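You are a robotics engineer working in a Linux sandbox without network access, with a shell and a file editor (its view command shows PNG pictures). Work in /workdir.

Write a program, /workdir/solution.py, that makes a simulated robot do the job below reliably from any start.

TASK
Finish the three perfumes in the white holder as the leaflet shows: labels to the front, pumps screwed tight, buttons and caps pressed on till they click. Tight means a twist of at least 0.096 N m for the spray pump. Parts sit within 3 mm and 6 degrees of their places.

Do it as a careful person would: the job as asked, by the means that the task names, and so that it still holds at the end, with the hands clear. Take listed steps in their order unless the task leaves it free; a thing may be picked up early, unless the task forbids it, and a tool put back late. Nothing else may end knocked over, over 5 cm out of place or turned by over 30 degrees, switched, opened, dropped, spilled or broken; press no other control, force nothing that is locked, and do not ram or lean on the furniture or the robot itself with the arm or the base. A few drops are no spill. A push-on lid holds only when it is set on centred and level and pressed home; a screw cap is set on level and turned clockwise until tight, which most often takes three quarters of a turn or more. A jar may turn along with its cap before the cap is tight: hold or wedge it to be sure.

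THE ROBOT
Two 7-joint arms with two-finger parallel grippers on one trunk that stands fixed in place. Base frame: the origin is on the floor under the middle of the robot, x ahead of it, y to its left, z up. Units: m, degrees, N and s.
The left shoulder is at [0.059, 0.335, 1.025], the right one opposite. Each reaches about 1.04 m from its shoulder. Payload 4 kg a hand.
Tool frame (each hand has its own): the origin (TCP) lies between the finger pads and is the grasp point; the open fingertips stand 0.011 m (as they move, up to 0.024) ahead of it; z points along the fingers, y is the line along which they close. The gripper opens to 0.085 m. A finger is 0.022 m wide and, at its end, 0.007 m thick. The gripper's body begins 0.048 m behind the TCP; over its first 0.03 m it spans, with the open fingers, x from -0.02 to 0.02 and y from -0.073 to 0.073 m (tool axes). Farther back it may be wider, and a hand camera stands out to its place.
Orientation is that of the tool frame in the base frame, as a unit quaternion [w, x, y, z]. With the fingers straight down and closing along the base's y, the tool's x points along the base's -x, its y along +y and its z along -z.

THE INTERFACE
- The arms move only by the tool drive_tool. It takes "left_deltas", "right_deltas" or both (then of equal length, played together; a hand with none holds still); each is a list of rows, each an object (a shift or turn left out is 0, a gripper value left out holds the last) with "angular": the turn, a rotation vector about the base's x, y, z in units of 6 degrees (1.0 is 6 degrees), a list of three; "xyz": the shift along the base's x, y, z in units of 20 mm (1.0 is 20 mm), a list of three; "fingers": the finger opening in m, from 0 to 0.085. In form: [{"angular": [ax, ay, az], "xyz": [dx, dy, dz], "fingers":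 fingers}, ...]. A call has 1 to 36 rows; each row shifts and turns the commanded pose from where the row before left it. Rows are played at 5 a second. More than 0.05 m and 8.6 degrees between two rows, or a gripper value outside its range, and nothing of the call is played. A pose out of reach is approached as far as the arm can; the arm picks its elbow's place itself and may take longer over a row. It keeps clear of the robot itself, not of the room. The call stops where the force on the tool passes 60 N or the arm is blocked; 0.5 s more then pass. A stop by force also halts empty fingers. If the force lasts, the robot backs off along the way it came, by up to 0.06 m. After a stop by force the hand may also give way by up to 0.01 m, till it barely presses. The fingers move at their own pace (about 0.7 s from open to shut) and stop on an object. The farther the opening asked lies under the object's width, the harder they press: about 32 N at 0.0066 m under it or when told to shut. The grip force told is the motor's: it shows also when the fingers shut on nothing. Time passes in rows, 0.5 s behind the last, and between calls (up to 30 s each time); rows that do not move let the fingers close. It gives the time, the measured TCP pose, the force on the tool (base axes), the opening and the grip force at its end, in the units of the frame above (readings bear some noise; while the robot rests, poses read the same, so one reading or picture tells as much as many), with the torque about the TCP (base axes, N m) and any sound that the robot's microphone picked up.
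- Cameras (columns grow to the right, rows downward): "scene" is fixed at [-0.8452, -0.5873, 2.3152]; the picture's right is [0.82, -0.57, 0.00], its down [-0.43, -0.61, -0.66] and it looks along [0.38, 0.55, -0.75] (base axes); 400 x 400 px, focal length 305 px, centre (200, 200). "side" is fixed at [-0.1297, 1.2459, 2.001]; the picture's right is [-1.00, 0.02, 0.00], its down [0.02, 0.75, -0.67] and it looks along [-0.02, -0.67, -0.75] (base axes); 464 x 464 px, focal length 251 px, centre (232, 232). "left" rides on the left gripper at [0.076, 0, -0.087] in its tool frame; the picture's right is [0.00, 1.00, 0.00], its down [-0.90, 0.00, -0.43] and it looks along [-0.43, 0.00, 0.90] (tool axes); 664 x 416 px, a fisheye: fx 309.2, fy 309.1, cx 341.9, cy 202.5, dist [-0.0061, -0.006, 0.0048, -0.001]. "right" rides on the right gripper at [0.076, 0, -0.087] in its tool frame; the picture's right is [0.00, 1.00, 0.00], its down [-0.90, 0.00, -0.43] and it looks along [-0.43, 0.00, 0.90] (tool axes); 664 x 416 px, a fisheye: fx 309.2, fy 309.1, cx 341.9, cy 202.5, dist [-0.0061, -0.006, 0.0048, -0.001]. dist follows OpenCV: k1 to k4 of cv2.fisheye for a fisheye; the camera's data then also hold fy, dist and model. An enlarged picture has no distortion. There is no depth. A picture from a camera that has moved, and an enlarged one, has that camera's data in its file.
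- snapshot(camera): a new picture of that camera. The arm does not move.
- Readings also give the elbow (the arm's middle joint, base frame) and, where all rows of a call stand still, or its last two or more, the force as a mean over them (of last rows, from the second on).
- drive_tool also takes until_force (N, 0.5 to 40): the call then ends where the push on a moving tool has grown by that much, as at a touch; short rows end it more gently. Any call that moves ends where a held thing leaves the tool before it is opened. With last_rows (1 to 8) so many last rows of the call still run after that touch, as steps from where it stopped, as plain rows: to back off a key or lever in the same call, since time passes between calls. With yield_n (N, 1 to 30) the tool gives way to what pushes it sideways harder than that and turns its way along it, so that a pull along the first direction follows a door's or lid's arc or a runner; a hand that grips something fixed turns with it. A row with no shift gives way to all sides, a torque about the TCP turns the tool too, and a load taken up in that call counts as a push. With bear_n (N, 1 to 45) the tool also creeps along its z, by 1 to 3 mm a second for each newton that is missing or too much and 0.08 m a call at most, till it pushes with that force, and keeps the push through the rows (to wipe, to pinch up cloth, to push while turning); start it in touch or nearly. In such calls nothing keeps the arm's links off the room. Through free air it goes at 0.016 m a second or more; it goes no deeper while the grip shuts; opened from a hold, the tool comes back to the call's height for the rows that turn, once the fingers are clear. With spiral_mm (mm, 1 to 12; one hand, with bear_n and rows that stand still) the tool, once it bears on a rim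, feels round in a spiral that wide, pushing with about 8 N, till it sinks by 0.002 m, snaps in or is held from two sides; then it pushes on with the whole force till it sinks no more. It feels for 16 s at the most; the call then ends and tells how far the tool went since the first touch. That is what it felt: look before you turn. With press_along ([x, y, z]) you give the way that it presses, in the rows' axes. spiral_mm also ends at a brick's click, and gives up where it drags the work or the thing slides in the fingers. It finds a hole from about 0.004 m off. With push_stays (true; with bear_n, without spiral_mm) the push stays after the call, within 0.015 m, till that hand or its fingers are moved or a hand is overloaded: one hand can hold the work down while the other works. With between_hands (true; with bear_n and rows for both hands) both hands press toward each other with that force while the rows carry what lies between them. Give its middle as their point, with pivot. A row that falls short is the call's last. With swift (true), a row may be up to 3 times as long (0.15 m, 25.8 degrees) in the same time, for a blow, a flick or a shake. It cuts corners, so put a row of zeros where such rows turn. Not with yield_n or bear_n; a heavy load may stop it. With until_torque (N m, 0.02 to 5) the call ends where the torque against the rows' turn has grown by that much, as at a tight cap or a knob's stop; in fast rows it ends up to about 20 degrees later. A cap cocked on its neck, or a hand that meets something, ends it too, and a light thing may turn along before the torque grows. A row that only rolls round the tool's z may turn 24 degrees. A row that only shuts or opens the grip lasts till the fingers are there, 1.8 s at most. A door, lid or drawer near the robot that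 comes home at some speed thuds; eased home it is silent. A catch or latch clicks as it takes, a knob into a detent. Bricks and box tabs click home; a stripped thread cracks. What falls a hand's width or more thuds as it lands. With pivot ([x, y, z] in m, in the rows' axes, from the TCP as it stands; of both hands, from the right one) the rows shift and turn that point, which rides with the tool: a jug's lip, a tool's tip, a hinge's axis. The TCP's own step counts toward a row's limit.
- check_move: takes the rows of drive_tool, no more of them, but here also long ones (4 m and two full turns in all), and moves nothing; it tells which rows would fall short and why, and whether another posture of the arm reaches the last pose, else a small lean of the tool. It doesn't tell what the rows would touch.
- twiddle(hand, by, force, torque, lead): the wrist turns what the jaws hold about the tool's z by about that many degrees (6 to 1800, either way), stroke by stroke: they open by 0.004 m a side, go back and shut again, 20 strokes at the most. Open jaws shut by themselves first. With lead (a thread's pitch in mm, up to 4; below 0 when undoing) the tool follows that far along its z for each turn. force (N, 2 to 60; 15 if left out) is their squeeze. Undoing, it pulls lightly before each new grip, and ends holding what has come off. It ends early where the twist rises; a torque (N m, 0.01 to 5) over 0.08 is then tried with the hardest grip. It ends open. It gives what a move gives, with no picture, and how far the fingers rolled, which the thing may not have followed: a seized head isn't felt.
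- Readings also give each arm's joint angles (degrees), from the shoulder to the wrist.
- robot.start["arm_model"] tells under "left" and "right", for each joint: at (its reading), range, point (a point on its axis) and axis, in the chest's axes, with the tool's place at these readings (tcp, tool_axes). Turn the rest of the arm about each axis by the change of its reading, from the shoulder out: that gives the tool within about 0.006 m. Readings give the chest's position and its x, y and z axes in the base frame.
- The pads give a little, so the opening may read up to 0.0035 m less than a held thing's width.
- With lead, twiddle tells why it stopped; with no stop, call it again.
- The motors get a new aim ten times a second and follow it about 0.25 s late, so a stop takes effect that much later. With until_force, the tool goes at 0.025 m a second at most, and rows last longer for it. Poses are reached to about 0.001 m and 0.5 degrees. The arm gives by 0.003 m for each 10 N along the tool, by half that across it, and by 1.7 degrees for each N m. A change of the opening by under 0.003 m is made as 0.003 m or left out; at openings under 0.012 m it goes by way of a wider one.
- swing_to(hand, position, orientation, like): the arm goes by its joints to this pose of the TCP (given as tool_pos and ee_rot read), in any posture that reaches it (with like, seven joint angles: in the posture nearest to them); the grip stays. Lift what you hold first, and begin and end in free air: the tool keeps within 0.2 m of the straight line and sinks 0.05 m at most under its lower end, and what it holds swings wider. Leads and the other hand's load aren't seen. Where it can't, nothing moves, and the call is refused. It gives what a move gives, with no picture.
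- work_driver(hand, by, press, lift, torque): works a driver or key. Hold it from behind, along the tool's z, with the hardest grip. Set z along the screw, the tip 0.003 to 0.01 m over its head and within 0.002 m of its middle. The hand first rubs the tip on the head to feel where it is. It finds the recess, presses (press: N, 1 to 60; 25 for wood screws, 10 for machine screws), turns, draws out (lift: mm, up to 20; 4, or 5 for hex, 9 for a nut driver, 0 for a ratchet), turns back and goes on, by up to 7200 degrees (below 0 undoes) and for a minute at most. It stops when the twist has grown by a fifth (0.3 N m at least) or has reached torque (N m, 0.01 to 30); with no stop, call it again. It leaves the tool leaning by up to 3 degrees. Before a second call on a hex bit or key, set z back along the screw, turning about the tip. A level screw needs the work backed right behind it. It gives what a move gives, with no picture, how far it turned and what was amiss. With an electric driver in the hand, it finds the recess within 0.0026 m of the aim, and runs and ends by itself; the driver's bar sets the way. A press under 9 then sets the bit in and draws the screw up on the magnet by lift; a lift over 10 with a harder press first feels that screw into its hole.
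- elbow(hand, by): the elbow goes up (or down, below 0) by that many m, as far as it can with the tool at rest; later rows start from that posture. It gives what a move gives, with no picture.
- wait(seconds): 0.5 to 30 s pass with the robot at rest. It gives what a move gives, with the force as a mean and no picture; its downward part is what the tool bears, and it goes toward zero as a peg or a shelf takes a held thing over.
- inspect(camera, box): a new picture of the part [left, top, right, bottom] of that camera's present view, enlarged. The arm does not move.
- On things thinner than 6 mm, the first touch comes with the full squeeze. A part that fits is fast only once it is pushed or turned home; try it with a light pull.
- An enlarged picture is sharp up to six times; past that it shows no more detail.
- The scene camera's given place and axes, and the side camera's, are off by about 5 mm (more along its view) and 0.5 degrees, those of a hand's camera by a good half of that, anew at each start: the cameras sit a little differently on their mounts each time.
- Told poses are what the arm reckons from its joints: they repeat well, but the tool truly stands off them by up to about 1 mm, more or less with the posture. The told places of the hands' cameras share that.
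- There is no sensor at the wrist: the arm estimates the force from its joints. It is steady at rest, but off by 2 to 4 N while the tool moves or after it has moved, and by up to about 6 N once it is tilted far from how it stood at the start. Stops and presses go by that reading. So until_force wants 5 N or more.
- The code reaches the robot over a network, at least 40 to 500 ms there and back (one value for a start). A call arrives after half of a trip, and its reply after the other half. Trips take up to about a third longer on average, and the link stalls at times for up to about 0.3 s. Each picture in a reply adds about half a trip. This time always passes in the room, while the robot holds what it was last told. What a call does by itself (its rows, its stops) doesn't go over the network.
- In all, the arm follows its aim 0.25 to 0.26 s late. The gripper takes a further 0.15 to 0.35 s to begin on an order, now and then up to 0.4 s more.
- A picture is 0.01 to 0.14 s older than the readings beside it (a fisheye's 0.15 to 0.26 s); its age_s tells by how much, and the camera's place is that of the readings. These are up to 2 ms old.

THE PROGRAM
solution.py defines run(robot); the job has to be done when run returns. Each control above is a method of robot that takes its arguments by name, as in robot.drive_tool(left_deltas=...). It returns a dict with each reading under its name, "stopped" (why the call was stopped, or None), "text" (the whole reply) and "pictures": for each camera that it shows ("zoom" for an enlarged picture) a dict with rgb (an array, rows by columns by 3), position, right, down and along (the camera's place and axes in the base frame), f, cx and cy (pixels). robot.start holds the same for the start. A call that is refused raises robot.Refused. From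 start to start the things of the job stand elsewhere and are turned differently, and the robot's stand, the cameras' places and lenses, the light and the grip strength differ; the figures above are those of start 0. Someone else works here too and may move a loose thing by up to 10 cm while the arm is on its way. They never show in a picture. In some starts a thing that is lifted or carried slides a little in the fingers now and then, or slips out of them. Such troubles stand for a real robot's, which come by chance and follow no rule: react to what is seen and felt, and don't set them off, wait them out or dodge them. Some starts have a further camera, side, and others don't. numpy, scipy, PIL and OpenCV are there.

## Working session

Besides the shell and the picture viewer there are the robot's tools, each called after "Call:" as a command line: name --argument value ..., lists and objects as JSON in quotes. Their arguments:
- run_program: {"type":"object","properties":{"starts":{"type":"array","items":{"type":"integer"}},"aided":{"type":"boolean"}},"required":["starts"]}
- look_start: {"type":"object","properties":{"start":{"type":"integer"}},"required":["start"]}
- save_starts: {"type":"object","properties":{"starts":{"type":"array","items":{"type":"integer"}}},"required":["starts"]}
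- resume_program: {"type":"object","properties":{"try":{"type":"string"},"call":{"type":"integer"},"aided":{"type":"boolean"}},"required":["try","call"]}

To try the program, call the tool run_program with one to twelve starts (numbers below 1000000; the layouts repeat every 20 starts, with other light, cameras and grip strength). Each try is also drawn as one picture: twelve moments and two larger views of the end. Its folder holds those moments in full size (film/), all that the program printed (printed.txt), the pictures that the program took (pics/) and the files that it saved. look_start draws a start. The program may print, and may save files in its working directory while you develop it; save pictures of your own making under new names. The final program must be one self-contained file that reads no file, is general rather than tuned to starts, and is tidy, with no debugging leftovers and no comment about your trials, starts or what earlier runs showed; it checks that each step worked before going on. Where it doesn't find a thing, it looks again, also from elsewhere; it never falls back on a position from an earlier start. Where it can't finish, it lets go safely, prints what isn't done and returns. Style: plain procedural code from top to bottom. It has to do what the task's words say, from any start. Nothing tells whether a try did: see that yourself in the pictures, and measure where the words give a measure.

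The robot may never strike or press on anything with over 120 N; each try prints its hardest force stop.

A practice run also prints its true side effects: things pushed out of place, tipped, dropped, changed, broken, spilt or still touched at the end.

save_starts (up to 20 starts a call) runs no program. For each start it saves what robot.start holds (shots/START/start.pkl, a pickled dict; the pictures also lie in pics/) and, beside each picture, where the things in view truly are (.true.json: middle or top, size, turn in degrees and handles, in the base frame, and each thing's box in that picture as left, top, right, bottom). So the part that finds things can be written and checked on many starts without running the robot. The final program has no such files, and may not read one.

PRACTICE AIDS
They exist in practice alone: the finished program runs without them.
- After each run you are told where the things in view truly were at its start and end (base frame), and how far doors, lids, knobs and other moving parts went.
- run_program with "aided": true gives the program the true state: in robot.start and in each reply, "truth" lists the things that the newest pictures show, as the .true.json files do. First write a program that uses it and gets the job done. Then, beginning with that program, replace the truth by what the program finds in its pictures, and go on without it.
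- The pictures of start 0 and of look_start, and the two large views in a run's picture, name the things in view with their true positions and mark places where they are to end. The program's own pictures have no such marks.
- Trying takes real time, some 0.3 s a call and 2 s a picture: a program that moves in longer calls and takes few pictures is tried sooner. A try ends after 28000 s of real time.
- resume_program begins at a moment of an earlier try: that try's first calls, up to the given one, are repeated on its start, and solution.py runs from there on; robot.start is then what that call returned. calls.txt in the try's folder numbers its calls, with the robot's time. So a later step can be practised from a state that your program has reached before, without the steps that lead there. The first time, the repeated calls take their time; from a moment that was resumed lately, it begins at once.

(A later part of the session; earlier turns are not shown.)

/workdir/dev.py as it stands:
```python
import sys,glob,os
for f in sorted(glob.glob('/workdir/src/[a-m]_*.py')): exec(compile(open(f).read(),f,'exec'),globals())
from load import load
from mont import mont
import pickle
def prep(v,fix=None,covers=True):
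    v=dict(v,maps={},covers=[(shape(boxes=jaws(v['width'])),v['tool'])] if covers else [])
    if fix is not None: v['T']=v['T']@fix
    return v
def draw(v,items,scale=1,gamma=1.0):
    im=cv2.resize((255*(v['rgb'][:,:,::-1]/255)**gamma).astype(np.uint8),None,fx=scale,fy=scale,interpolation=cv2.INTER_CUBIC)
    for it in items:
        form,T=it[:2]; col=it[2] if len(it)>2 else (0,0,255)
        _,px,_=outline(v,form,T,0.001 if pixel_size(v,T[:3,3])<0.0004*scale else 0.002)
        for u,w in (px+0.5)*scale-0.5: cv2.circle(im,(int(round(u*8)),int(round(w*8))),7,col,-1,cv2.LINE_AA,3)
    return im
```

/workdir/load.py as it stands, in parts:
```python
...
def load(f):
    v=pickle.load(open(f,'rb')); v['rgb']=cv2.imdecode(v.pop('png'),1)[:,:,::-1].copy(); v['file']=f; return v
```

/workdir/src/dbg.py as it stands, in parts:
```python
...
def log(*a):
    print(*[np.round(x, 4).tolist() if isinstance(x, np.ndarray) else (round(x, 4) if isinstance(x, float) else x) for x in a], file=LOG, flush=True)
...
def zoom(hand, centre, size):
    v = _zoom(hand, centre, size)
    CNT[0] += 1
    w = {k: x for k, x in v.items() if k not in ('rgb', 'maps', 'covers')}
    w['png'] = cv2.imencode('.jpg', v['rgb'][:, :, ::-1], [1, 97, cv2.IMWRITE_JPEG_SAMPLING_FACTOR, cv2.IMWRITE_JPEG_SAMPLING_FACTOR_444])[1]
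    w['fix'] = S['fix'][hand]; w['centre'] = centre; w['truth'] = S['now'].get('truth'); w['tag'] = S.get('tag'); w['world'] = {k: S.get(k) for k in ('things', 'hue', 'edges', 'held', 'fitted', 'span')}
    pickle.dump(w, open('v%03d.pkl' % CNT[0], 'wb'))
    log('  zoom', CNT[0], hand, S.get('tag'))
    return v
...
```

Call:
run_program --starts '[0]'

```text
start 0: the program ran to its end; ended at 1130 s after 801 calls; force stops 0; side effects: none; picture: runs/023_start0/film.png
truly, at the start (base frame, m): square bottle middle [0.78, 0.209, 0.78], turned -178.0 degrees; square bottle middle [0.613, 0.537, 0.78], turned -172.0 degrees; square bottle middle [0.611, 0.6, 0.78], turned 16.0 degrees; spray pump middle [0.539, -0.154, 0.787], turned -94.0 degrees; spray button middle [0.545, 0.279, 0.748], turned -57.0 degrees; tall overcap middle [0.668, -0.116, 0.756], turned 134.0 degrees; spray pump middle [0.579, 0.067, 0.757], turned -81.0 degrees; spray button middle [0.569, 0.167, 0.748], turned -61.0 degrees; tall overcap middle [0.683, 0.026, 0.756], turned 174.0 degrees; spray pump middle [0.543, -0.096, 0.787], turned -94.0 degrees; spray button middle [0.616, 0.24, 0.746], turned 130.0 degrees; tall overcap middle [0.745, -0.093, 0.756], turned -113.0 degrees; pump rest middle [0.543, -0.096, 0.77], turned -94.0 degrees
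truly, at the end (base frame, m): square bottle middle [0.75, 0.557, 0.755], turned 4.0 degrees; square bottle middle [0.613, 0.537, 0.78], turned -172.0 degrees; square bottle middle [0.665, 0.673, 0.763], turned -129.0 degrees; spray pump middle [0.751, 0.543, 0.755], turned 4.0 degrees; spray button middle [0.545, 0.279, 0.748], turned -57.0 degrees; tall overcap middle [0.668, -0.116, 0.756], turned 134.0 degrees; spray pump middle [0.579, 0.067, 0.757], turned -81.0 degrees; spray button middle [0.569, 0.167, 0.748], turned -61.0 degrees; tall overcap middle [0.683, 0.026, 0.756], turned 174.0 degrees; spray pump middle [0.543, -0.096, 0.787], turned -94.0 degrees; spray button middle [0.616, 0.24, 0.746], turned 130.0 degrees; tall overcap middle [0.745, -0.093, 0.756], turned -113.0 degrees; pressure gauge middle [0.605, 0.715, 0.766], turned -90.0 degrees; gauge rest middle [0.605, 0.715, 0.748], turned -90.0 degrees
purple bottle: a move was stopped: stopped in row 5 (left hand): the held thing left the tool; the commanded pose is now the measured one
purple bottle: no hand can take it where it is
purple bottle: no hand can take it where it is
purple bottle: no hand can take it where it is
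purple bottle: no hand can take it where it is
purple bottle: no hand can take it where it is
purple bottle: no hand can take it where it is
purple bottle: no hand can take it where it is
green bottle: it is no longer there
green bottle: it is no longer there
green bottle: it is no longer there
green bottle: it is no longer there
green bottle: it is no longer there
green bottle: it is no longer there
green bottle: it is no longer there
green bottle: it is no longer there
pink bottle: it has slid too far in the fingers
pink bottle: it is no longer there
pink bottle: it is no longer there
pink bottle: it is no longer there
pink bottle: it has slid too far in the fingers
pink pump: it does not sit in its place
pink pump: its place does not show
pink pump: it is nowhere to be seen
not done: the bottle of the purple perfume
not done: the bottle of the green perfume
not done: the pump of the purple perfume
not done: the pump of the green perfume
not done: the pump of the pink perfume
not done: the button of the purple perfume
not done: the button of the green perfume
not done: the button of the pink perfume
not done: the cap of the purple perfume
not done: the cap of the green perfume
not done: the cap of the pink perfume
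```

```bash
cd /workdir; grep -v '^    [lr] ' runs/023_start0/log.txt | grep -v '^  zoom' | cut -c1-190 | head -24; echo; grep -n "CHECKPOINT" runs/023_start0/log.txt | head -30 | cut -c1-80 | tr '\n' ';'; python - <<'E'
import pickle,gzip,numpy as np
s=pickle.load(gzip.open('/workdir/runs/023_start0/s001.pkl.gz'))
for k,T in s['things'].items(): print(k,np.round(T[:3,3],3),np.round(T[:3,0],2))
print(s['edges'])
E
```

```text
CHECKPOINT 1 ('purple', 'bottle') 44.6 cpu 10
examine ('purple', 'bottle') [0.6106, 0.6014, 0.74] [0.0, 0.0, 1.0] 0.6697 {'pink': np.float64(0.0), 'green': np.float64(0.0), 'purple': np.float64(0.8713579997983668)}
plan ('purple', 'bottle') 0.0821 left True 0.046 0.057 [106.0, -0.0, 0.0] [-0.0, -0.0, 0.0] [0.0, 0.0, 64.0] True
       [ 0.96124336, -0.2757013 ,  0.        ,  0.60139998],
       [ 0.        ,  0.        ,  1.        ,  0.73995664],
       [ 0.        ,  0.        ,  0.        ,  1.        ]]))
sight ('purple', 'bottle') [0.6105, 0.5985, 0.7398] [-0.0, -2.9, -0.1] 0.4509
       [ 0.9596567 , -0.28117437,  0.        ,  0.59849587],
       [ 0.        ,  0.        ,  1.        ,  0.73982737],
       [ 0.        ,  0.        ,  0.        ,  1.        ]]))
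sight ('purple', 'bottle') [0.6108, 0.5977, 0.7396] [0.3, -0.8, -0.2] 0.5177
TROUBLE ('purple', 'bottle') a move was stopped: stopped in row 5 (left hand): the held thing left the tool; the commanded pose is now the measured one
CHECKPOINT 2 ('purple', 'bottle') 81.1 cpu 12
examine ('purple', 'bottle') [0.6549, 0.6655, 0.74] [0.0, 0.0, 1.0] 0.2494 {'pink': np.float64(0.0), 'green': np.float64(0.0), 'purple': np.float64(0.797205001576127)}
examine ('purple', 'bottle') [0.6401, 0.6432, 0.763] [0.6185, 0.7858, 0.0] 0.4539 {'pink': np.float64(0.0), 'green': np.float64(0.0), 'purple': np.float64(0.9671084144978445)}
TROUBLE ('purple', 'bottle') no hand can take it where it is
CHECKPOINT 3 ('purple', 'bottle') 136.9 cpu 22
examine ('purple', 'bottle') [0.6402, 0.6431, 0.763] [0.6184, 0.7859, 0.0] 0.4523 {'pink': np.float64(0.0), 'green': np.float64(0.0), 'purple': np.float64(0.962896953985742)}
TROUBLE ('purple', 'bottle') no hand can take it where it is
CHECKPOINT 4 ('purple', 'bottle') 143.1 cpu 24
examine ('purple', 'bottle') [0.6401, 0.6429, 0.763] [0.6178, 0.7863, 0.0] 0.4561 {'pink': np.float64(0.0), 'green': np.float64(0.0), 'purple': np.float64(0.964775262990118)}
TROUBLE ('purple', 'bottle') no hand can take it where it is
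CHECKPOINT 5 ('purple', 'bottle') 149.3 cpu 25
examine ('purple', 'bottle') [0.6399, 0.6433, 0.763] [0.6189, 0.7855, 0.0] 0.4526 {'pink': np.float64(0.0), 'green': np.float64(0.0), 'purple': np.float64(0.9607619667860632)}

27:CHECKPOINT 1 ('purple', 'bottle') 44.6 cpu 10;57:CHECKPOINT 2 ('purple', 'bottle') 81.1 cpu 12;91:CHECKPOINT 3 ('purple', 'bottle') 136.9 cpu 22;99:CHECKPOINT 4 ('purple', 'bottle') 143.1 cpu 24;107:CHECKPOINT 5 ('purple', 'bottle') 149.3 cpu 25;115:CHECKPOINT 6 ('purple', 'bottle') 155.6 cpu 26;123:CHECKPOINT 7 ('purple', 'bottle') 161.7 cpu 27;131:CHECKPOINT 8 ('purple', 'bottle') 167.7 cpu 28;139:CHECKPOINT 9 ('green', 'bottle') 173.7 cpu 29;157:CHECKPOINT 10 ('green', 'bottle') 188.4 cpu 31;176:CHECKPOINT 11 ('green', 'bottle') 202.0 cpu 32;204:CHECKPOINT 12 ('green', 'bottle') 221.1 cpu 34;232:CHECKPOINT 13 ('green', 'bottle') 243.4 cpu 35;251:CHECKPOINT 14 ('green', 'bottle') 259.3 cpu 37;270:CHECKPOINT 15 ('green', 'bottle') 272.7 cpu 38;289:CHECKPOINT 16 ('green', 'bottle') 286.1 cpu 40;317:CHECKPOINT 17 ('pink', 'bottle') 305.5 cpu 42;515:CHECKPOINT 18 ('pink', 'bottle') 456.3 cpu 48;543:CHECKPOINT 19 ('pink', 'bottle') 478.5 cpu 50;571:CHECKPOINT 20 ('pink', 'bottle') 497.9 cpu 52;606:CHECKPOINT 21 ('pink', 'bottle') 520.0 cpu 54;857:CHECKPOINT 22 ('pink', 'bottle') 712.3 cpu 62;921:CHECKPOINT 23 ('pink', 'pump') 754.7 cpu 65;1030:CHECKPOINT 24 ('pink', 'pump') 880.5 cpu 71;1090:CHECKPOINT 25 ('pink', 'pump') 912.3 cpu 77;('white', 'holder') [0.684 0.23  0.765] [ 1. -0.  0.]
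('wooden', 'rest') [ 0.541 -0.096  0.8  ] [-1.    0.07  0.  ]
('pink', 'cap') [ 0.651 -0.099  0.756] [-0.  0.  1.]
('green', 'cap') [0.659 0.03  0.756] [-0.  0.  1.]
('purple', 'cap') [ 0.735 -0.114  0.756] [-0. -0.  1.]
('purple', 'bottle') [0.61  0.601 0.74 ] [-0.28  0.96  0.  ]
('green', 'bottle') [0.612 0.537 0.74 ] [ 0.12 -0.99  0.  ]
('pink', 'bottle') [0.779 0.21  0.74 ] [ 0.04 -1.    0.  ]
('purple', 'pump') [ 0.541 -0.096  0.8  ] [-1.    0.07  0.  ]
('pink', 'pump') [ 0.538 -0.154  0.8  ] [-1.    0.07  0.  ]
('green', 'pump') [0.588 0.061 0.755] [ 0.21 -0.14  0.97]
('pink', 'button') [0.544 0.28  0.74 ] [1. 0. 0.]
('purple', 'button') [0.62  0.234 0.746] [ 0. -0.  1.]
('green', 'button') [0.568 0.167 0.74 ] [1. 0. 0.]
(np.float64(0.48800000000000016), np.float64(-0.21599999999999953))
```

View /workdir/runs/023_start0/film.png

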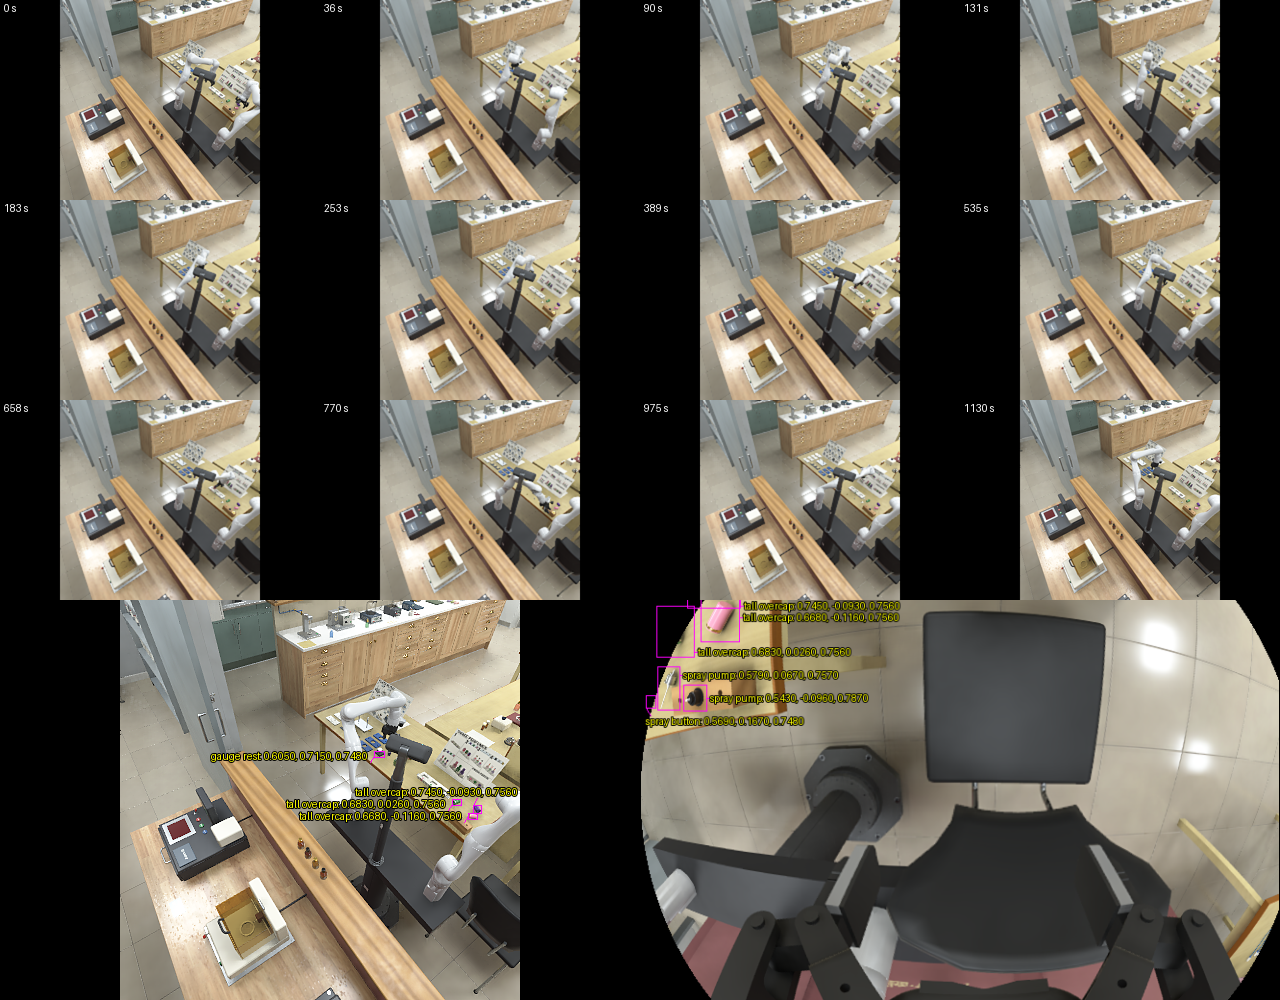

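```bash
cd /workdir; sed -i "s/log('  zoom', CNT\[0\], hand, S.get('tag'))/log('  zoom', CNT[0], hand, S.get('tag')[:2])/" src/dbg.py; cat > lg.sh <<'E'
#!/bin/bash
# lg.sh run from to
sed -n "$2,$3p" /workdir/runs/$1/log.txt | grep -v '^       \[' | sed -E "s/ M \[[^]]*\]//; s/np.float64//g; s/, array.*//; s/[][,']//g; s/ +/ /g" | cut -c1-${4:-150}
E
chmod +x lg.sh; ./lg.sh 023_start0 27 60; echo; ./lg.sh 023_start0 139 157; echo; ./lg.sh 023_start0 317 420 | grep -v '^ [lr] '
```

```text
CHECKPOINT 1 (purple bottle) 44.6 cpu 10
 r 54.7 0.4598 -0.5199 1.0491 0.2 0.1 0.1 err -0.2 0.1 -0.9 F 0.5 1.8 0.2 w 0.0852 
 l 57.2 0.5915 0.4744 0.9503 -29.8 0.1 0.0 err 0.6 -2.1 0.3 F -1.3 -0.9 0.1 w 0.0852 
 l 58.1 0.5912 0.4742 0.9428 -29.8 0.1 -0.1 err 0.3 -2.3 0.9 F 0.1 -0.4 0.5 w 0.0852 
 l 59.4 0.5912 0.4743 0.9429 -29.8 0.1 -0.1 err 0.3 -2.2 1.0 F 0.2 -0.5 0.5 w 0.0852 
 zoom 9 left (purple bottle)
examine (purple bottle) 0.6106 0.6014 0.74 0.0 0.0 1.0 0.6697 {pink: (0.0) green: (0.0) purple: (0.8713579997983668)}
plan (purple bottle) 0.0821 left True 0.046 0.057 106.0 -0.0 0.0 -0.0 -0.0 0.0 0.0 0.0 64.0 True
 l 62.1 0.5917 0.4754 0.951 -29.8 0.1 0.0 err 0.8 -1.1 1.0 F -0.3 -1.9 -0.7 w 0.0852 
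 l 66.7 0.6113 0.5985 0.9514 106.3 0.1 0.2 err 0.7 -2.9 1.4 F -2.1 -2.3 0.8 w 0.0572 
 l 67.9 0.6112 0.5992 0.8538 106.0 0.0 0.3 err 0.6 -2.2 0.3 F -0.9 -0.9 0.4 w 0.0572 
 l 69.3 0.6111 0.5992 0.8542 106.0 0.1 0.2 err 0.5 -2.2 0.7 F -0.8 -1.1 0.3 w 0.0572 
 zoom 10 left (sight (purple bottle)
sight (purple bottle) 0.6105 0.5985 0.7398 -0.0 -2.9 -0.1 0.4509
 l 72.0 0.6104 0.5977 0.8146 106.4 -0.0 0.0 err 0.4 -3.0 -0.1 F -0.6 -1.1 2.2 w 0.0572 
 l 72.9 0.6102 0.5987 0.8082 106.4 -0.0 0.0 err 0.0 -2.8 0.7 F 0.2 -1.2 2.0 w 0.0572 
 l 73.8 0.6111 0.5988 0.8032 106.4 -0.0 0.0 err 0.6 -2.5 0.5 F -1.6 0.4 1.6 w 0.0572 
 l 75.1 0.6112 0.5988 0.8036 106.4 -0.0 -0.2 err 0.7 -2.5 0.9 F -1.5 0.3 1.6 w 0.0572 
 zoom 11 left (sight (purple bottle)
sight (purple bottle) 0.6108 0.5977 0.7396 0.3 -0.8 -0.2 0.5177
 l 76.8 0.6112 0.5988 0.8036 106.4 -0.0 -0.2 err 0.7 -2.5 0.9 F -1.6 0.3 1.8 w 0.046 
 l 78.9 0.611 0.5989 0.9093 106.4 -0.0 -0.2 err 0.5 -2.4 1.3 F -0.7 -0.6 -1.5 w 0.0364 stopped in row 5 (left hand): the held thing left the tool; the
TROUBLE (purple bottle) a move was stopped: stopped in row 5 (left hand): the held thing left the tool; the commanded pose is now the measured one
 l 81.1 0.6113 0.5994 0.958 106.4 -0.0 0.0 err 0.4 0.5 -1.3 F 0.0 -1.3 -0.8 w 0.0364 
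CHECKPOINT 2 (purple bottle) 81.1 cpu 12
 l 85.0 0.576 0.6605 1.0895 -0.3 17.0 0.4 err 1.0 0.5 -0.5 F -1.5 -0.8 0.6 w 0.0852 
 l 86.3 0.5758 0.6603 1.0894 -0.2 17.0 0.3 err 0.8 0.3 -0.6 F -0.8 -0.7 0.8 w 0.0852 
 zoom 12 left tile

CHECKPOINT 9 (green bottle) 173.7 cpu 29
 l 175.9 0.5906 0.7064 0.9489 -30.1 39.8 0.2 err 0.7 -0.1 -1.1 F -0.8 -1.3 -0.7 w 0.0852 
 l 176.9 0.5901 0.7062 0.9116 -30.1 39.8 0.2 err 0.2 -0.3 -1.6 F -1.5 -1.7 -0.8 w 0.0852 
 l 178.2 0.5903 0.7061 0.9121 -30.1 39.8 0.3 err 0.4 -0.4 -1.1 F -1.2 -1.6 -0.4 w 0.0852 
 zoom 26 left (green bottle)
examine (green bottle) 0.6132 0.5376 0.74 0.0 0.0 1.0 0.5753 {pink: (0.0) green: (0.84874715261959) purple: (0.0)}
plan (green bottle) 0.2049 left True 0.03 0.041 8.0 -0.0 0.0 90.0 -0.0 0.0 0.0 0.0 66.0 True
 l 180.5 0.5901 0.7056 0.9479 -30.1 39.7 0.1 err 0.2 -0.9 -2.1 F 0.6 -0.7 -0.7 w 0.0852 
 l 183.3 0.6129 0.5377 0.9483 7.3 -0.1 0.1 err -0.3 0.1 -1.7 F -1.0 -1.3 0.8 w 0.0412 
 l 185.2 0.6135 0.5365 0.8534 7.3 -0.1 0.1 err 0.3 -1.1 -2.1 F -0.6 -0.4 0.1 w 0.0412 
 l 186.6 0.6135 0.5366 0.8536 7.3 -0.1 0.1 err 0.3 -1.0 -1.9 F -0.5 -0.4 0.0 w 0.0412 
 zoom 27 left (sight (green bottle)
sight (green bottle) 0.6118 0.5367 0.7399 -1.4 -0.9 -0.0 0.3371
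TROUBLE (green bottle) it is no longer there
 l 188.4 0.6141 0.5365 0.9032 7.3 0.0 0.1 err 0.6 0.0 -0.4 F -0.7 -0.5 -1.8 w 0.0412 
CHECKPOINT 10 (green bottle) 188.4 cpu 31

CHECKPOINT 17 (pink bottle) 305.5 cpu 42
 zoom 45 left (pink bottle)
examine (pink bottle) 0.7791 0.2083 0.74 0.0 0.0 1.0 0.6414 {pink: (0.8037900188323918) green: (0.0) purple: (0.00023540489642184556)}
plan (pink bottle) 0.3885 left True 0.03 0.041 2.0 20.0 -0.0 90.0 20.0 0.0 -0.0 -7.0 56.0 True
 zoom 46 left (sight (pink bottle)
sight (pink bottle) 0.7796 0.2093 0.74 0.5 0.9 -0.0 0.3784
 zoom 47 left (sight (pink bottle)
sight (pink bottle) 0.7801 0.2096 0.74 0.5 0.4 -0.0 0.4284
 zoom 48 left (held (pink bottle)
 -1.25867565e-02
 -1.29130920e-04
 5.50782664e-02
 1.00000000e+00))
in hand (pink bottle) 1.5 -0.7 -7.5 -0.2 1.5 -0.1 ((0.41) 30) ((0.47) 46)
 zoom 49 left (sight (white holder)
 6.83605638e-01
 2.30023262e-01
 7.65031803e-01
 1.00000000e+00))
sight (white holder) 0.6843 0.2295 0.7641 0.7 -0.6 -0.9 0.3679
 miss 0.4 -0.1 22.7
insert (pink bottle) 7.1 -5.4 23.7 
 zoom 50 left (held (pink bottle)
 -5.31424504e-03
 -7.35323939e-04
 5.08190720e-02
 1.00000000e+00))
in hand (pink bottle) -0.3 0.1 0.4 0.1 -1.0 -0.1 ((0.47) 46) ((0.46) 43)
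 zoom 51 left (sight (white holder)
sight (white holder) 0.6843 0.2284 0.764 -0.1 -1.1 -1.0 0.4362
 miss 0.5 -0.4 22.2
insert (pink bottle) -1.0 4.3 7.0 
 zoom 52 left (held (pink bottle)
 -6.60973441e-03
 -7.75365145e-04
 5.06166710e-02
 1.00000000e+00))
in hand (pink bottle) 2.7 -0.0 2.1 0.1 4.2 -0.1 ((0.44) 38) ((0.47) 45)
 zoom 53 left (sight (white holder)
sight (white holder) 0.6845 0.2289 0.7639 0.3 0.5 -1.1 0.4129
 miss 0.0 -0.6 19.0
```

```bash
cd /workdir && ls && wc -l src/*.py && cat build.sh lg.sh vw.py
```

```text
build.sh
cal.pkl
cal.py
data.py
dev.py
devlib.py
fing.py
fing2.py
lg.sh
load.py
log.txt
m2.py
meas.py
mont.py
p2.sh
pics
rect.py
runs
seg0.py
shots
solution.py
src
start0
t1.py
t10.py
t11.py
t12.py
t13.py
t14.py
t15.py
t16.py
t2.py
t3.py
t4.py
t5.py
t6.py
t7.py
t8.py
t9.py
tl.py
view
vis0.py
vw.py
  100 src/a_head.py
   89 src/b_motion.py
   57 src/c_camera.py
  125 src/d_shapes.py
   44 src/dbg.py
  120 src/e_fit.py
  237 src/f_find.py
  131 src/g_clear.py
  121 src/h_look.py
  156 src/i_plan.py
  251 src/j_handle.py
   41 src/k_job.py
   17 src/x_collect.py
   48 src/x_exp1.py
   19 src/x_exp2.py
   34 src/x_exp3.py
   11 src/x_exp4.py
   25 src/x_exp5.py
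   16 src/x_exp6.py
    8 src/x_exp7.py
   19 src/x_util.py
 1669 total
#!/bin/bash
# usage: build.sh x_file
cd /workdir; cat src/[a-m]_*.py src/dbg.py "$@" > solution.py
#!/bin/bash
# lg.sh run from to
sed -n "$2,$3p" /workdir/runs/$1/log.txt | grep -v '^       \[' | sed -E "s/ M \[[^]]*\]//; s/np.float64//g; s/, array.*//; s/[][,']//g; s/ +/ /g" | cut -c1-${4:-150}
from dev import *
d=sys.argv[1]; cols=int(sys.argv[2]); size=int(sys.argv[3]); idx=[int(a) for a in sys.argv[4:]]
fs=[f'runs/{d}/v{i:03d}.pkl' for i in idx] if idx else sorted(glob.glob(f'runs/{d}/v*.pkl'))
ims=[]
for f in fs:
    v=load(f); im=v['rgb'][:,:,::-1].copy(); cv2.putText(im,f[-7:-4]+' '+str(v['tag']),(5,24),0,0.8,(0,0,255),2); ims.append(im)
mont(ims,cols,size)
```

```bash
cd /workdir && cat src/a_head.py src/b_motion.py src/c_camera.py
```

```text
import functools
import itertools

import cv2
import numpy as np
from scipy.ndimage import map_coordinates
from scipy.spatial.transform import Rotation

HANDS = ('left', 'right')
X, Y, Z = np.eye(3)
TABLE = 0.74
TRANSIT = 0.95
WRIST = 0.3095
MAP = (0.3, -0.8), (1.1, 1.0)
MM = 0.001
FAINT = 0.3
S = {}

# The leaflet: the steps in their order, and for each perfume the place of its pocket along the holder.
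STEPS = ('bottle', 'pump', 'button', 'cap')
POCKETS = {'pink': 0.08, 'green': 0.0, 'purple': -0.08}

# Tones against the table's (log brightness, red over green, green over blue). The pink perfume takes the
# gold pump and button, the green one the silver and the purple one the black.
METALS = {'pink': (-0.3, 0.08, 0.28), 'green': (-0.05, -0.06, -0.23), 'purple': (-1.0, -0.06, -0.25)}
PAINTS = {'holder': {'white': (-0.4, -0.5, 0.18)}, 'rest': {'wooden': (-0.12, 0.12, 0.0)},
          'cap': {'pink': (0.1, 0.33, -0.43), 'green': (-0.53, -0.62, 0.27), 'purple': (-0.39, 0.28, -0.93)},
          'bottle': {'pink': (-0.6, 0.35, -0.15), 'green': (-0.68, -0.19, 0.06), 'purple': (-0.73, 0.0, -0.36)},
          'pump': METALS, 'button': METALS}
HOLDER, REST = ('white', 'holder'), ('wooden', 'rest')
SURE = {'holder': 0.85, 'rest': 0.65, 'cap': 0.65, 'bottle': 0.6, 'pump': 0.62, 'button': 0.5}
MARGINS = (1, 3, 5, 8)
CRAMP = {0: np.inf, 1: 2.5, 3: 1.0, 5: 0.4, 8: 0.0}
HOVER = 0.05
LOOKOUTS = ((0, 0, 0), (-0.05, 0.1, -0.03), (0.04, -0.08, -0.04))
TILTS = (0, 20, 40, 60, 70, 80, 90, -20, -40, -60, -70, -80, -90)

# In mm: what each part goes on, how high its foot sits on that, and how far above its seat it first meets it.
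SEATS = {'bottle': ('holder', -17, 17), 'pump': ('bottle', 68, 66), 'button': ('pump', 22, 6), 'cap': ('pump', 1, 37)}

# In mm: a part's width, the stretch of its axis that the pads may hold, how low they come and how far past the axis.
GRIPS = {'bottle': (46, (25, 64), (42, 30), (11, 17)), 'pump': (22.2, (2, 15), (3, 7.5), (4, 6.5, 11, 16)),
         'button': (13, (1, 15), (0, 2.5), (3.3, 4.7, 11, 15)), 'cap': (32, (8, 44), (9, 20), (5, 11, 14))}


class Trouble(Exception):
    """A step did not go as planned."""


class Lost(Trouble):
    """A part cannot be found."""


# ---------------------------------------------------------------- geometry

def unit(v):
    return v / np.maximum(np.linalg.norm(v, axis=-1, keepdims=True), 1e-12)


def wrap(angle):
    return (angle + 180) % 360 - 180


def rot(axis, degrees=1.0):
    return Rotation.from_rotvec(np.radians(degrees) * np.asarray(axis, float)).as_matrix()


def rotvec(R):
    return np.degrees(Rotation.from_matrix(R).as_rotvec())


def pose(p=(0, 0, 0), R=np.eye(3)):
    T = np.eye(4)
    T[:3, :3], T[:3, 3] = R, p
    return T


def moved(T, shift):
    return pose(T[:3, 3] + shift, T[:3, :3])


def at_height(T, z):
    return moved(T, (z - T[2, 3]) * Z)


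def place(T, points):
    return np.asarray(points) @ T[:3, :3].T + T[:3, 3]


def hand_turn(heading, tilt=0.0, lean=0.0):
    """Tool axes: the camera's side faces `heading`, the fingers tilt toward that side and lean across it."""
    return rot(Z, heading) @ rot((lean, -tilt, 0)) @ np.diag([1.0, -1.0, -1.0])


def hand_angles(R):
    x, y, z, w = Rotation.from_matrix(R @ np.diag([1.0, -1.0, -1.0])).as_quat()
    heading = wrap(2 * np.degrees(np.arctan2(z, w)))
    lean, tilt, _ = rotvec(rot(Z, -heading) @ R @ np.diag([1.0, -1.0, -1.0]))
    return np.array([heading, -tilt, lean])


# ------------------------------------------------------------------ motion

def tool(hand):
    w, x, y, z = S['now'][hand + '_ee_rot']
    return pose(S['now'][hand + '_tool_pos'], Rotation.from_quat([x, y, z, w]).as_matrix())


def width(hand):
    return S['now'][hand + '_width']


def force(hand):
    return np.array(S['now'][hand + '_contact_force'])


def note(hand, reply, aim=None):
    """Keep a reply's readings, and the pose from which the hand's next rows start."""
    S['now'], S['still'] = reply, False
    S['heard'] += str(reply.get('heard') or '')
    S['aim'][hand] = tool(hand) if aim is None or reply['stopped'] else aim
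    return reply


def rows_through(start, path, step=np.inf, turn=np.inf):
    rows = []
    for T in path:
        shift, spin = T[:3, 3] - start[:3, 3], rotvec(T[:3, :3] @ start[:3, :3].T)
        n = int(max(1, np.ceil(np.linalg.norm(shift) / step), np.ceil(np.linalg.norm(spin) / turn)))
        rows += [({'xyz': list(shift / n / 0.02), 'angular': list(spin / n / 6)},
                  pose(start[:3, 3] + shift * k / n, rot(spin * k / n) @ start[:3, :3])) for k in range(1, n + 1)]
        start = T
    return rows


def drive(hand, path, step=0.04, fingers=None, **options):
    rows = rows_through(S['aim'][hand], path, step, 8.0)
    for first in range(0, len(rows), 36):
        part = rows[first:first + 36]
        deltas = [row if fingers is None else dict(row, fingers=float(fingers)) for row, _ in part]
        reply = note(hand, S['robot'].drive_tool(**{hand + '_deltas': deltas}, **options), part[-1][1])
        if reply['stopped']:
            break
    return reply


def grip(hand, opening):
    reply = S['robot'].drive_tool(**{hand + '_deltas': [{'fingers': float(opening)}]})
    return note(hand, reply, S['aim'][hand])


def rest(hand):
    """Let the arm come to a standstill before a picture or a fine reading."""
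    if not S['still']:
        note(hand, S['robot'].wait(seconds=0.7), S['aim'][hand])
        S['still'] = True
        if np.linalg.norm(S['aim'][hand][:3, 3] - tool(hand)[:3, 3]) > 0.003 and np.linalg.norm(force(hand)) < 6:
            S['aim'][hand] = tool(hand)


def creep(hand, stages, step=0.02, **options):
    """Go through poses, each time making up for the small error that the arm left at the last one."""
    for T in stages:
        aim, now = S['aim'][hand], tool(hand)
        reply = drive(hand, [pose((T + aim - now)[:3, 3], aim[:3, :3] @ now[:3, :3].T @ T[:3, :3])], step, **options)
        if reply['stopped']:
            break
    return reply['stopped']


def stretch(hand, T):
    return np.linalg.norm(T[:3, 3] - WRIST * T[:3, 2] - S['shoulder'][hand])


def in_reach(hand, T):
    return 0.29 < stretch(hand, T) < 0.727


def bearing(hand, p):
    dx, dy = (np.asarray(p) - S['shoulder'][hand])[:2]
    return np.degrees(np.arctan2(dy, dx))


def feasible(hand, path):
    rows = [row for row, _ in rows_through(S['aim'][hand], path)]
    try:
        return 'fall short' not in S['robot'].check_move(**{hand + '_deltas': rows})['text']
    except S['robot'].Refused:
        return False

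# ----------------------------------------------------------------- cameras

def camera_pose(picture):
    return pose(picture['position'], np.column_stack([picture[k] for k in ('right', 'down', 'along')]))


def corrected(hand, picture):
    """A picture with its camera's pose put right by the hand's calibration."""
    return dict(picture, T=camera_pose(picture) @ S['fix'][hand])


def project(view, points):
    x, y, z = np.moveaxis((np.asarray(points) - view['T'][:3, 3]) @ view['T'][:3, :3], -1, 0)
    if view.get('model') == 'fisheye':
        r = np.maximum(np.hypot(x, y), 1e-9)
        angle = np.arctan2(r, z)
        scale = angle * (1 + sum(k * angle ** (2 * n + 2) for n, k in enumerate(view['dist']))) / r
    else:
        scale = 1 / np.maximum(z, 1e-3)
    return np.stack([view['f'] * x * scale + view['cx'], view.get('fy', view['f']) * y * scale + view['cy']], -1) - 0.5


def cast(view, pixels, z):
    """Where the rays through pixels of an enlarged picture meet the height z."""
    flat = (np.asarray(pixels, float) + 0.5 - [view['cx'], view['cy']]) / view['f']
    rays = np.concatenate([flat, np.ones_like(flat[..., :1])], -1) @ view['T'][:3, :3].T
    return view['T'][:3, 3] + rays * (z - view['T'][2, 3]) / np.minimum(rays[..., 2:], -1e-3)


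def zoom(hand, centre, size):
    """An enlarged picture of about `size` metres round a point."""
    rest(hand)
    lens = S['lens'][hand]
    view = dict(lens, T=tool(hand) @ S['mount'][hand] @ S['fix'][hand])
    half = lens['f'] * np.arctan(size / 2 / np.linalg.norm(centre - view['T'][:3, 3]))
    limits = np.array(lens['rgb'].shape[1::-1])
    middle = np.clip(project(view, centre), 10, limits - 10)
    box = np.r_[np.maximum(middle - half, 0), np.minimum(middle + half, limits)]
    reply = S['robot'].inspect(camera=hand, box=[int(round(v)) for v in box])
    S['heard'] += str(reply.get('heard') or '')
    return dict(corrected(hand, reply['pictures']['zoom']), hand=hand, tool=tool(hand), width=width(hand),
                maps={}, covers=[(shape(boxes=jaws(width(hand))), tool(hand))])


def begin(robot):
    S.clear()
    S.update(robot=robot, now=robot.start, still=True, heard='', aim={}, shoulder={}, mount={}, fix={}, hue={},
             edges=(0.5, -1.0), things={}, fitted={HOLDER}, held=None, lens={},
             out=set(HANDS), clutter=np.zeros(ground().shape[:2], np.uint16))
    for hand in HANDS:
        S['aim'][hand] = tool(hand)
        S['shoulder'][hand] = np.add(robot.start['arm_model'][hand]['point'][1], robot.start['chest position'])
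        S['lens'][hand] = robot.start['pictures'][hand]
        S['mount'][hand] = np.linalg.inv(tool(hand)) @ camera_pose(S['lens'][hand])
        S['fix'][hand] = np.eye(4)
```

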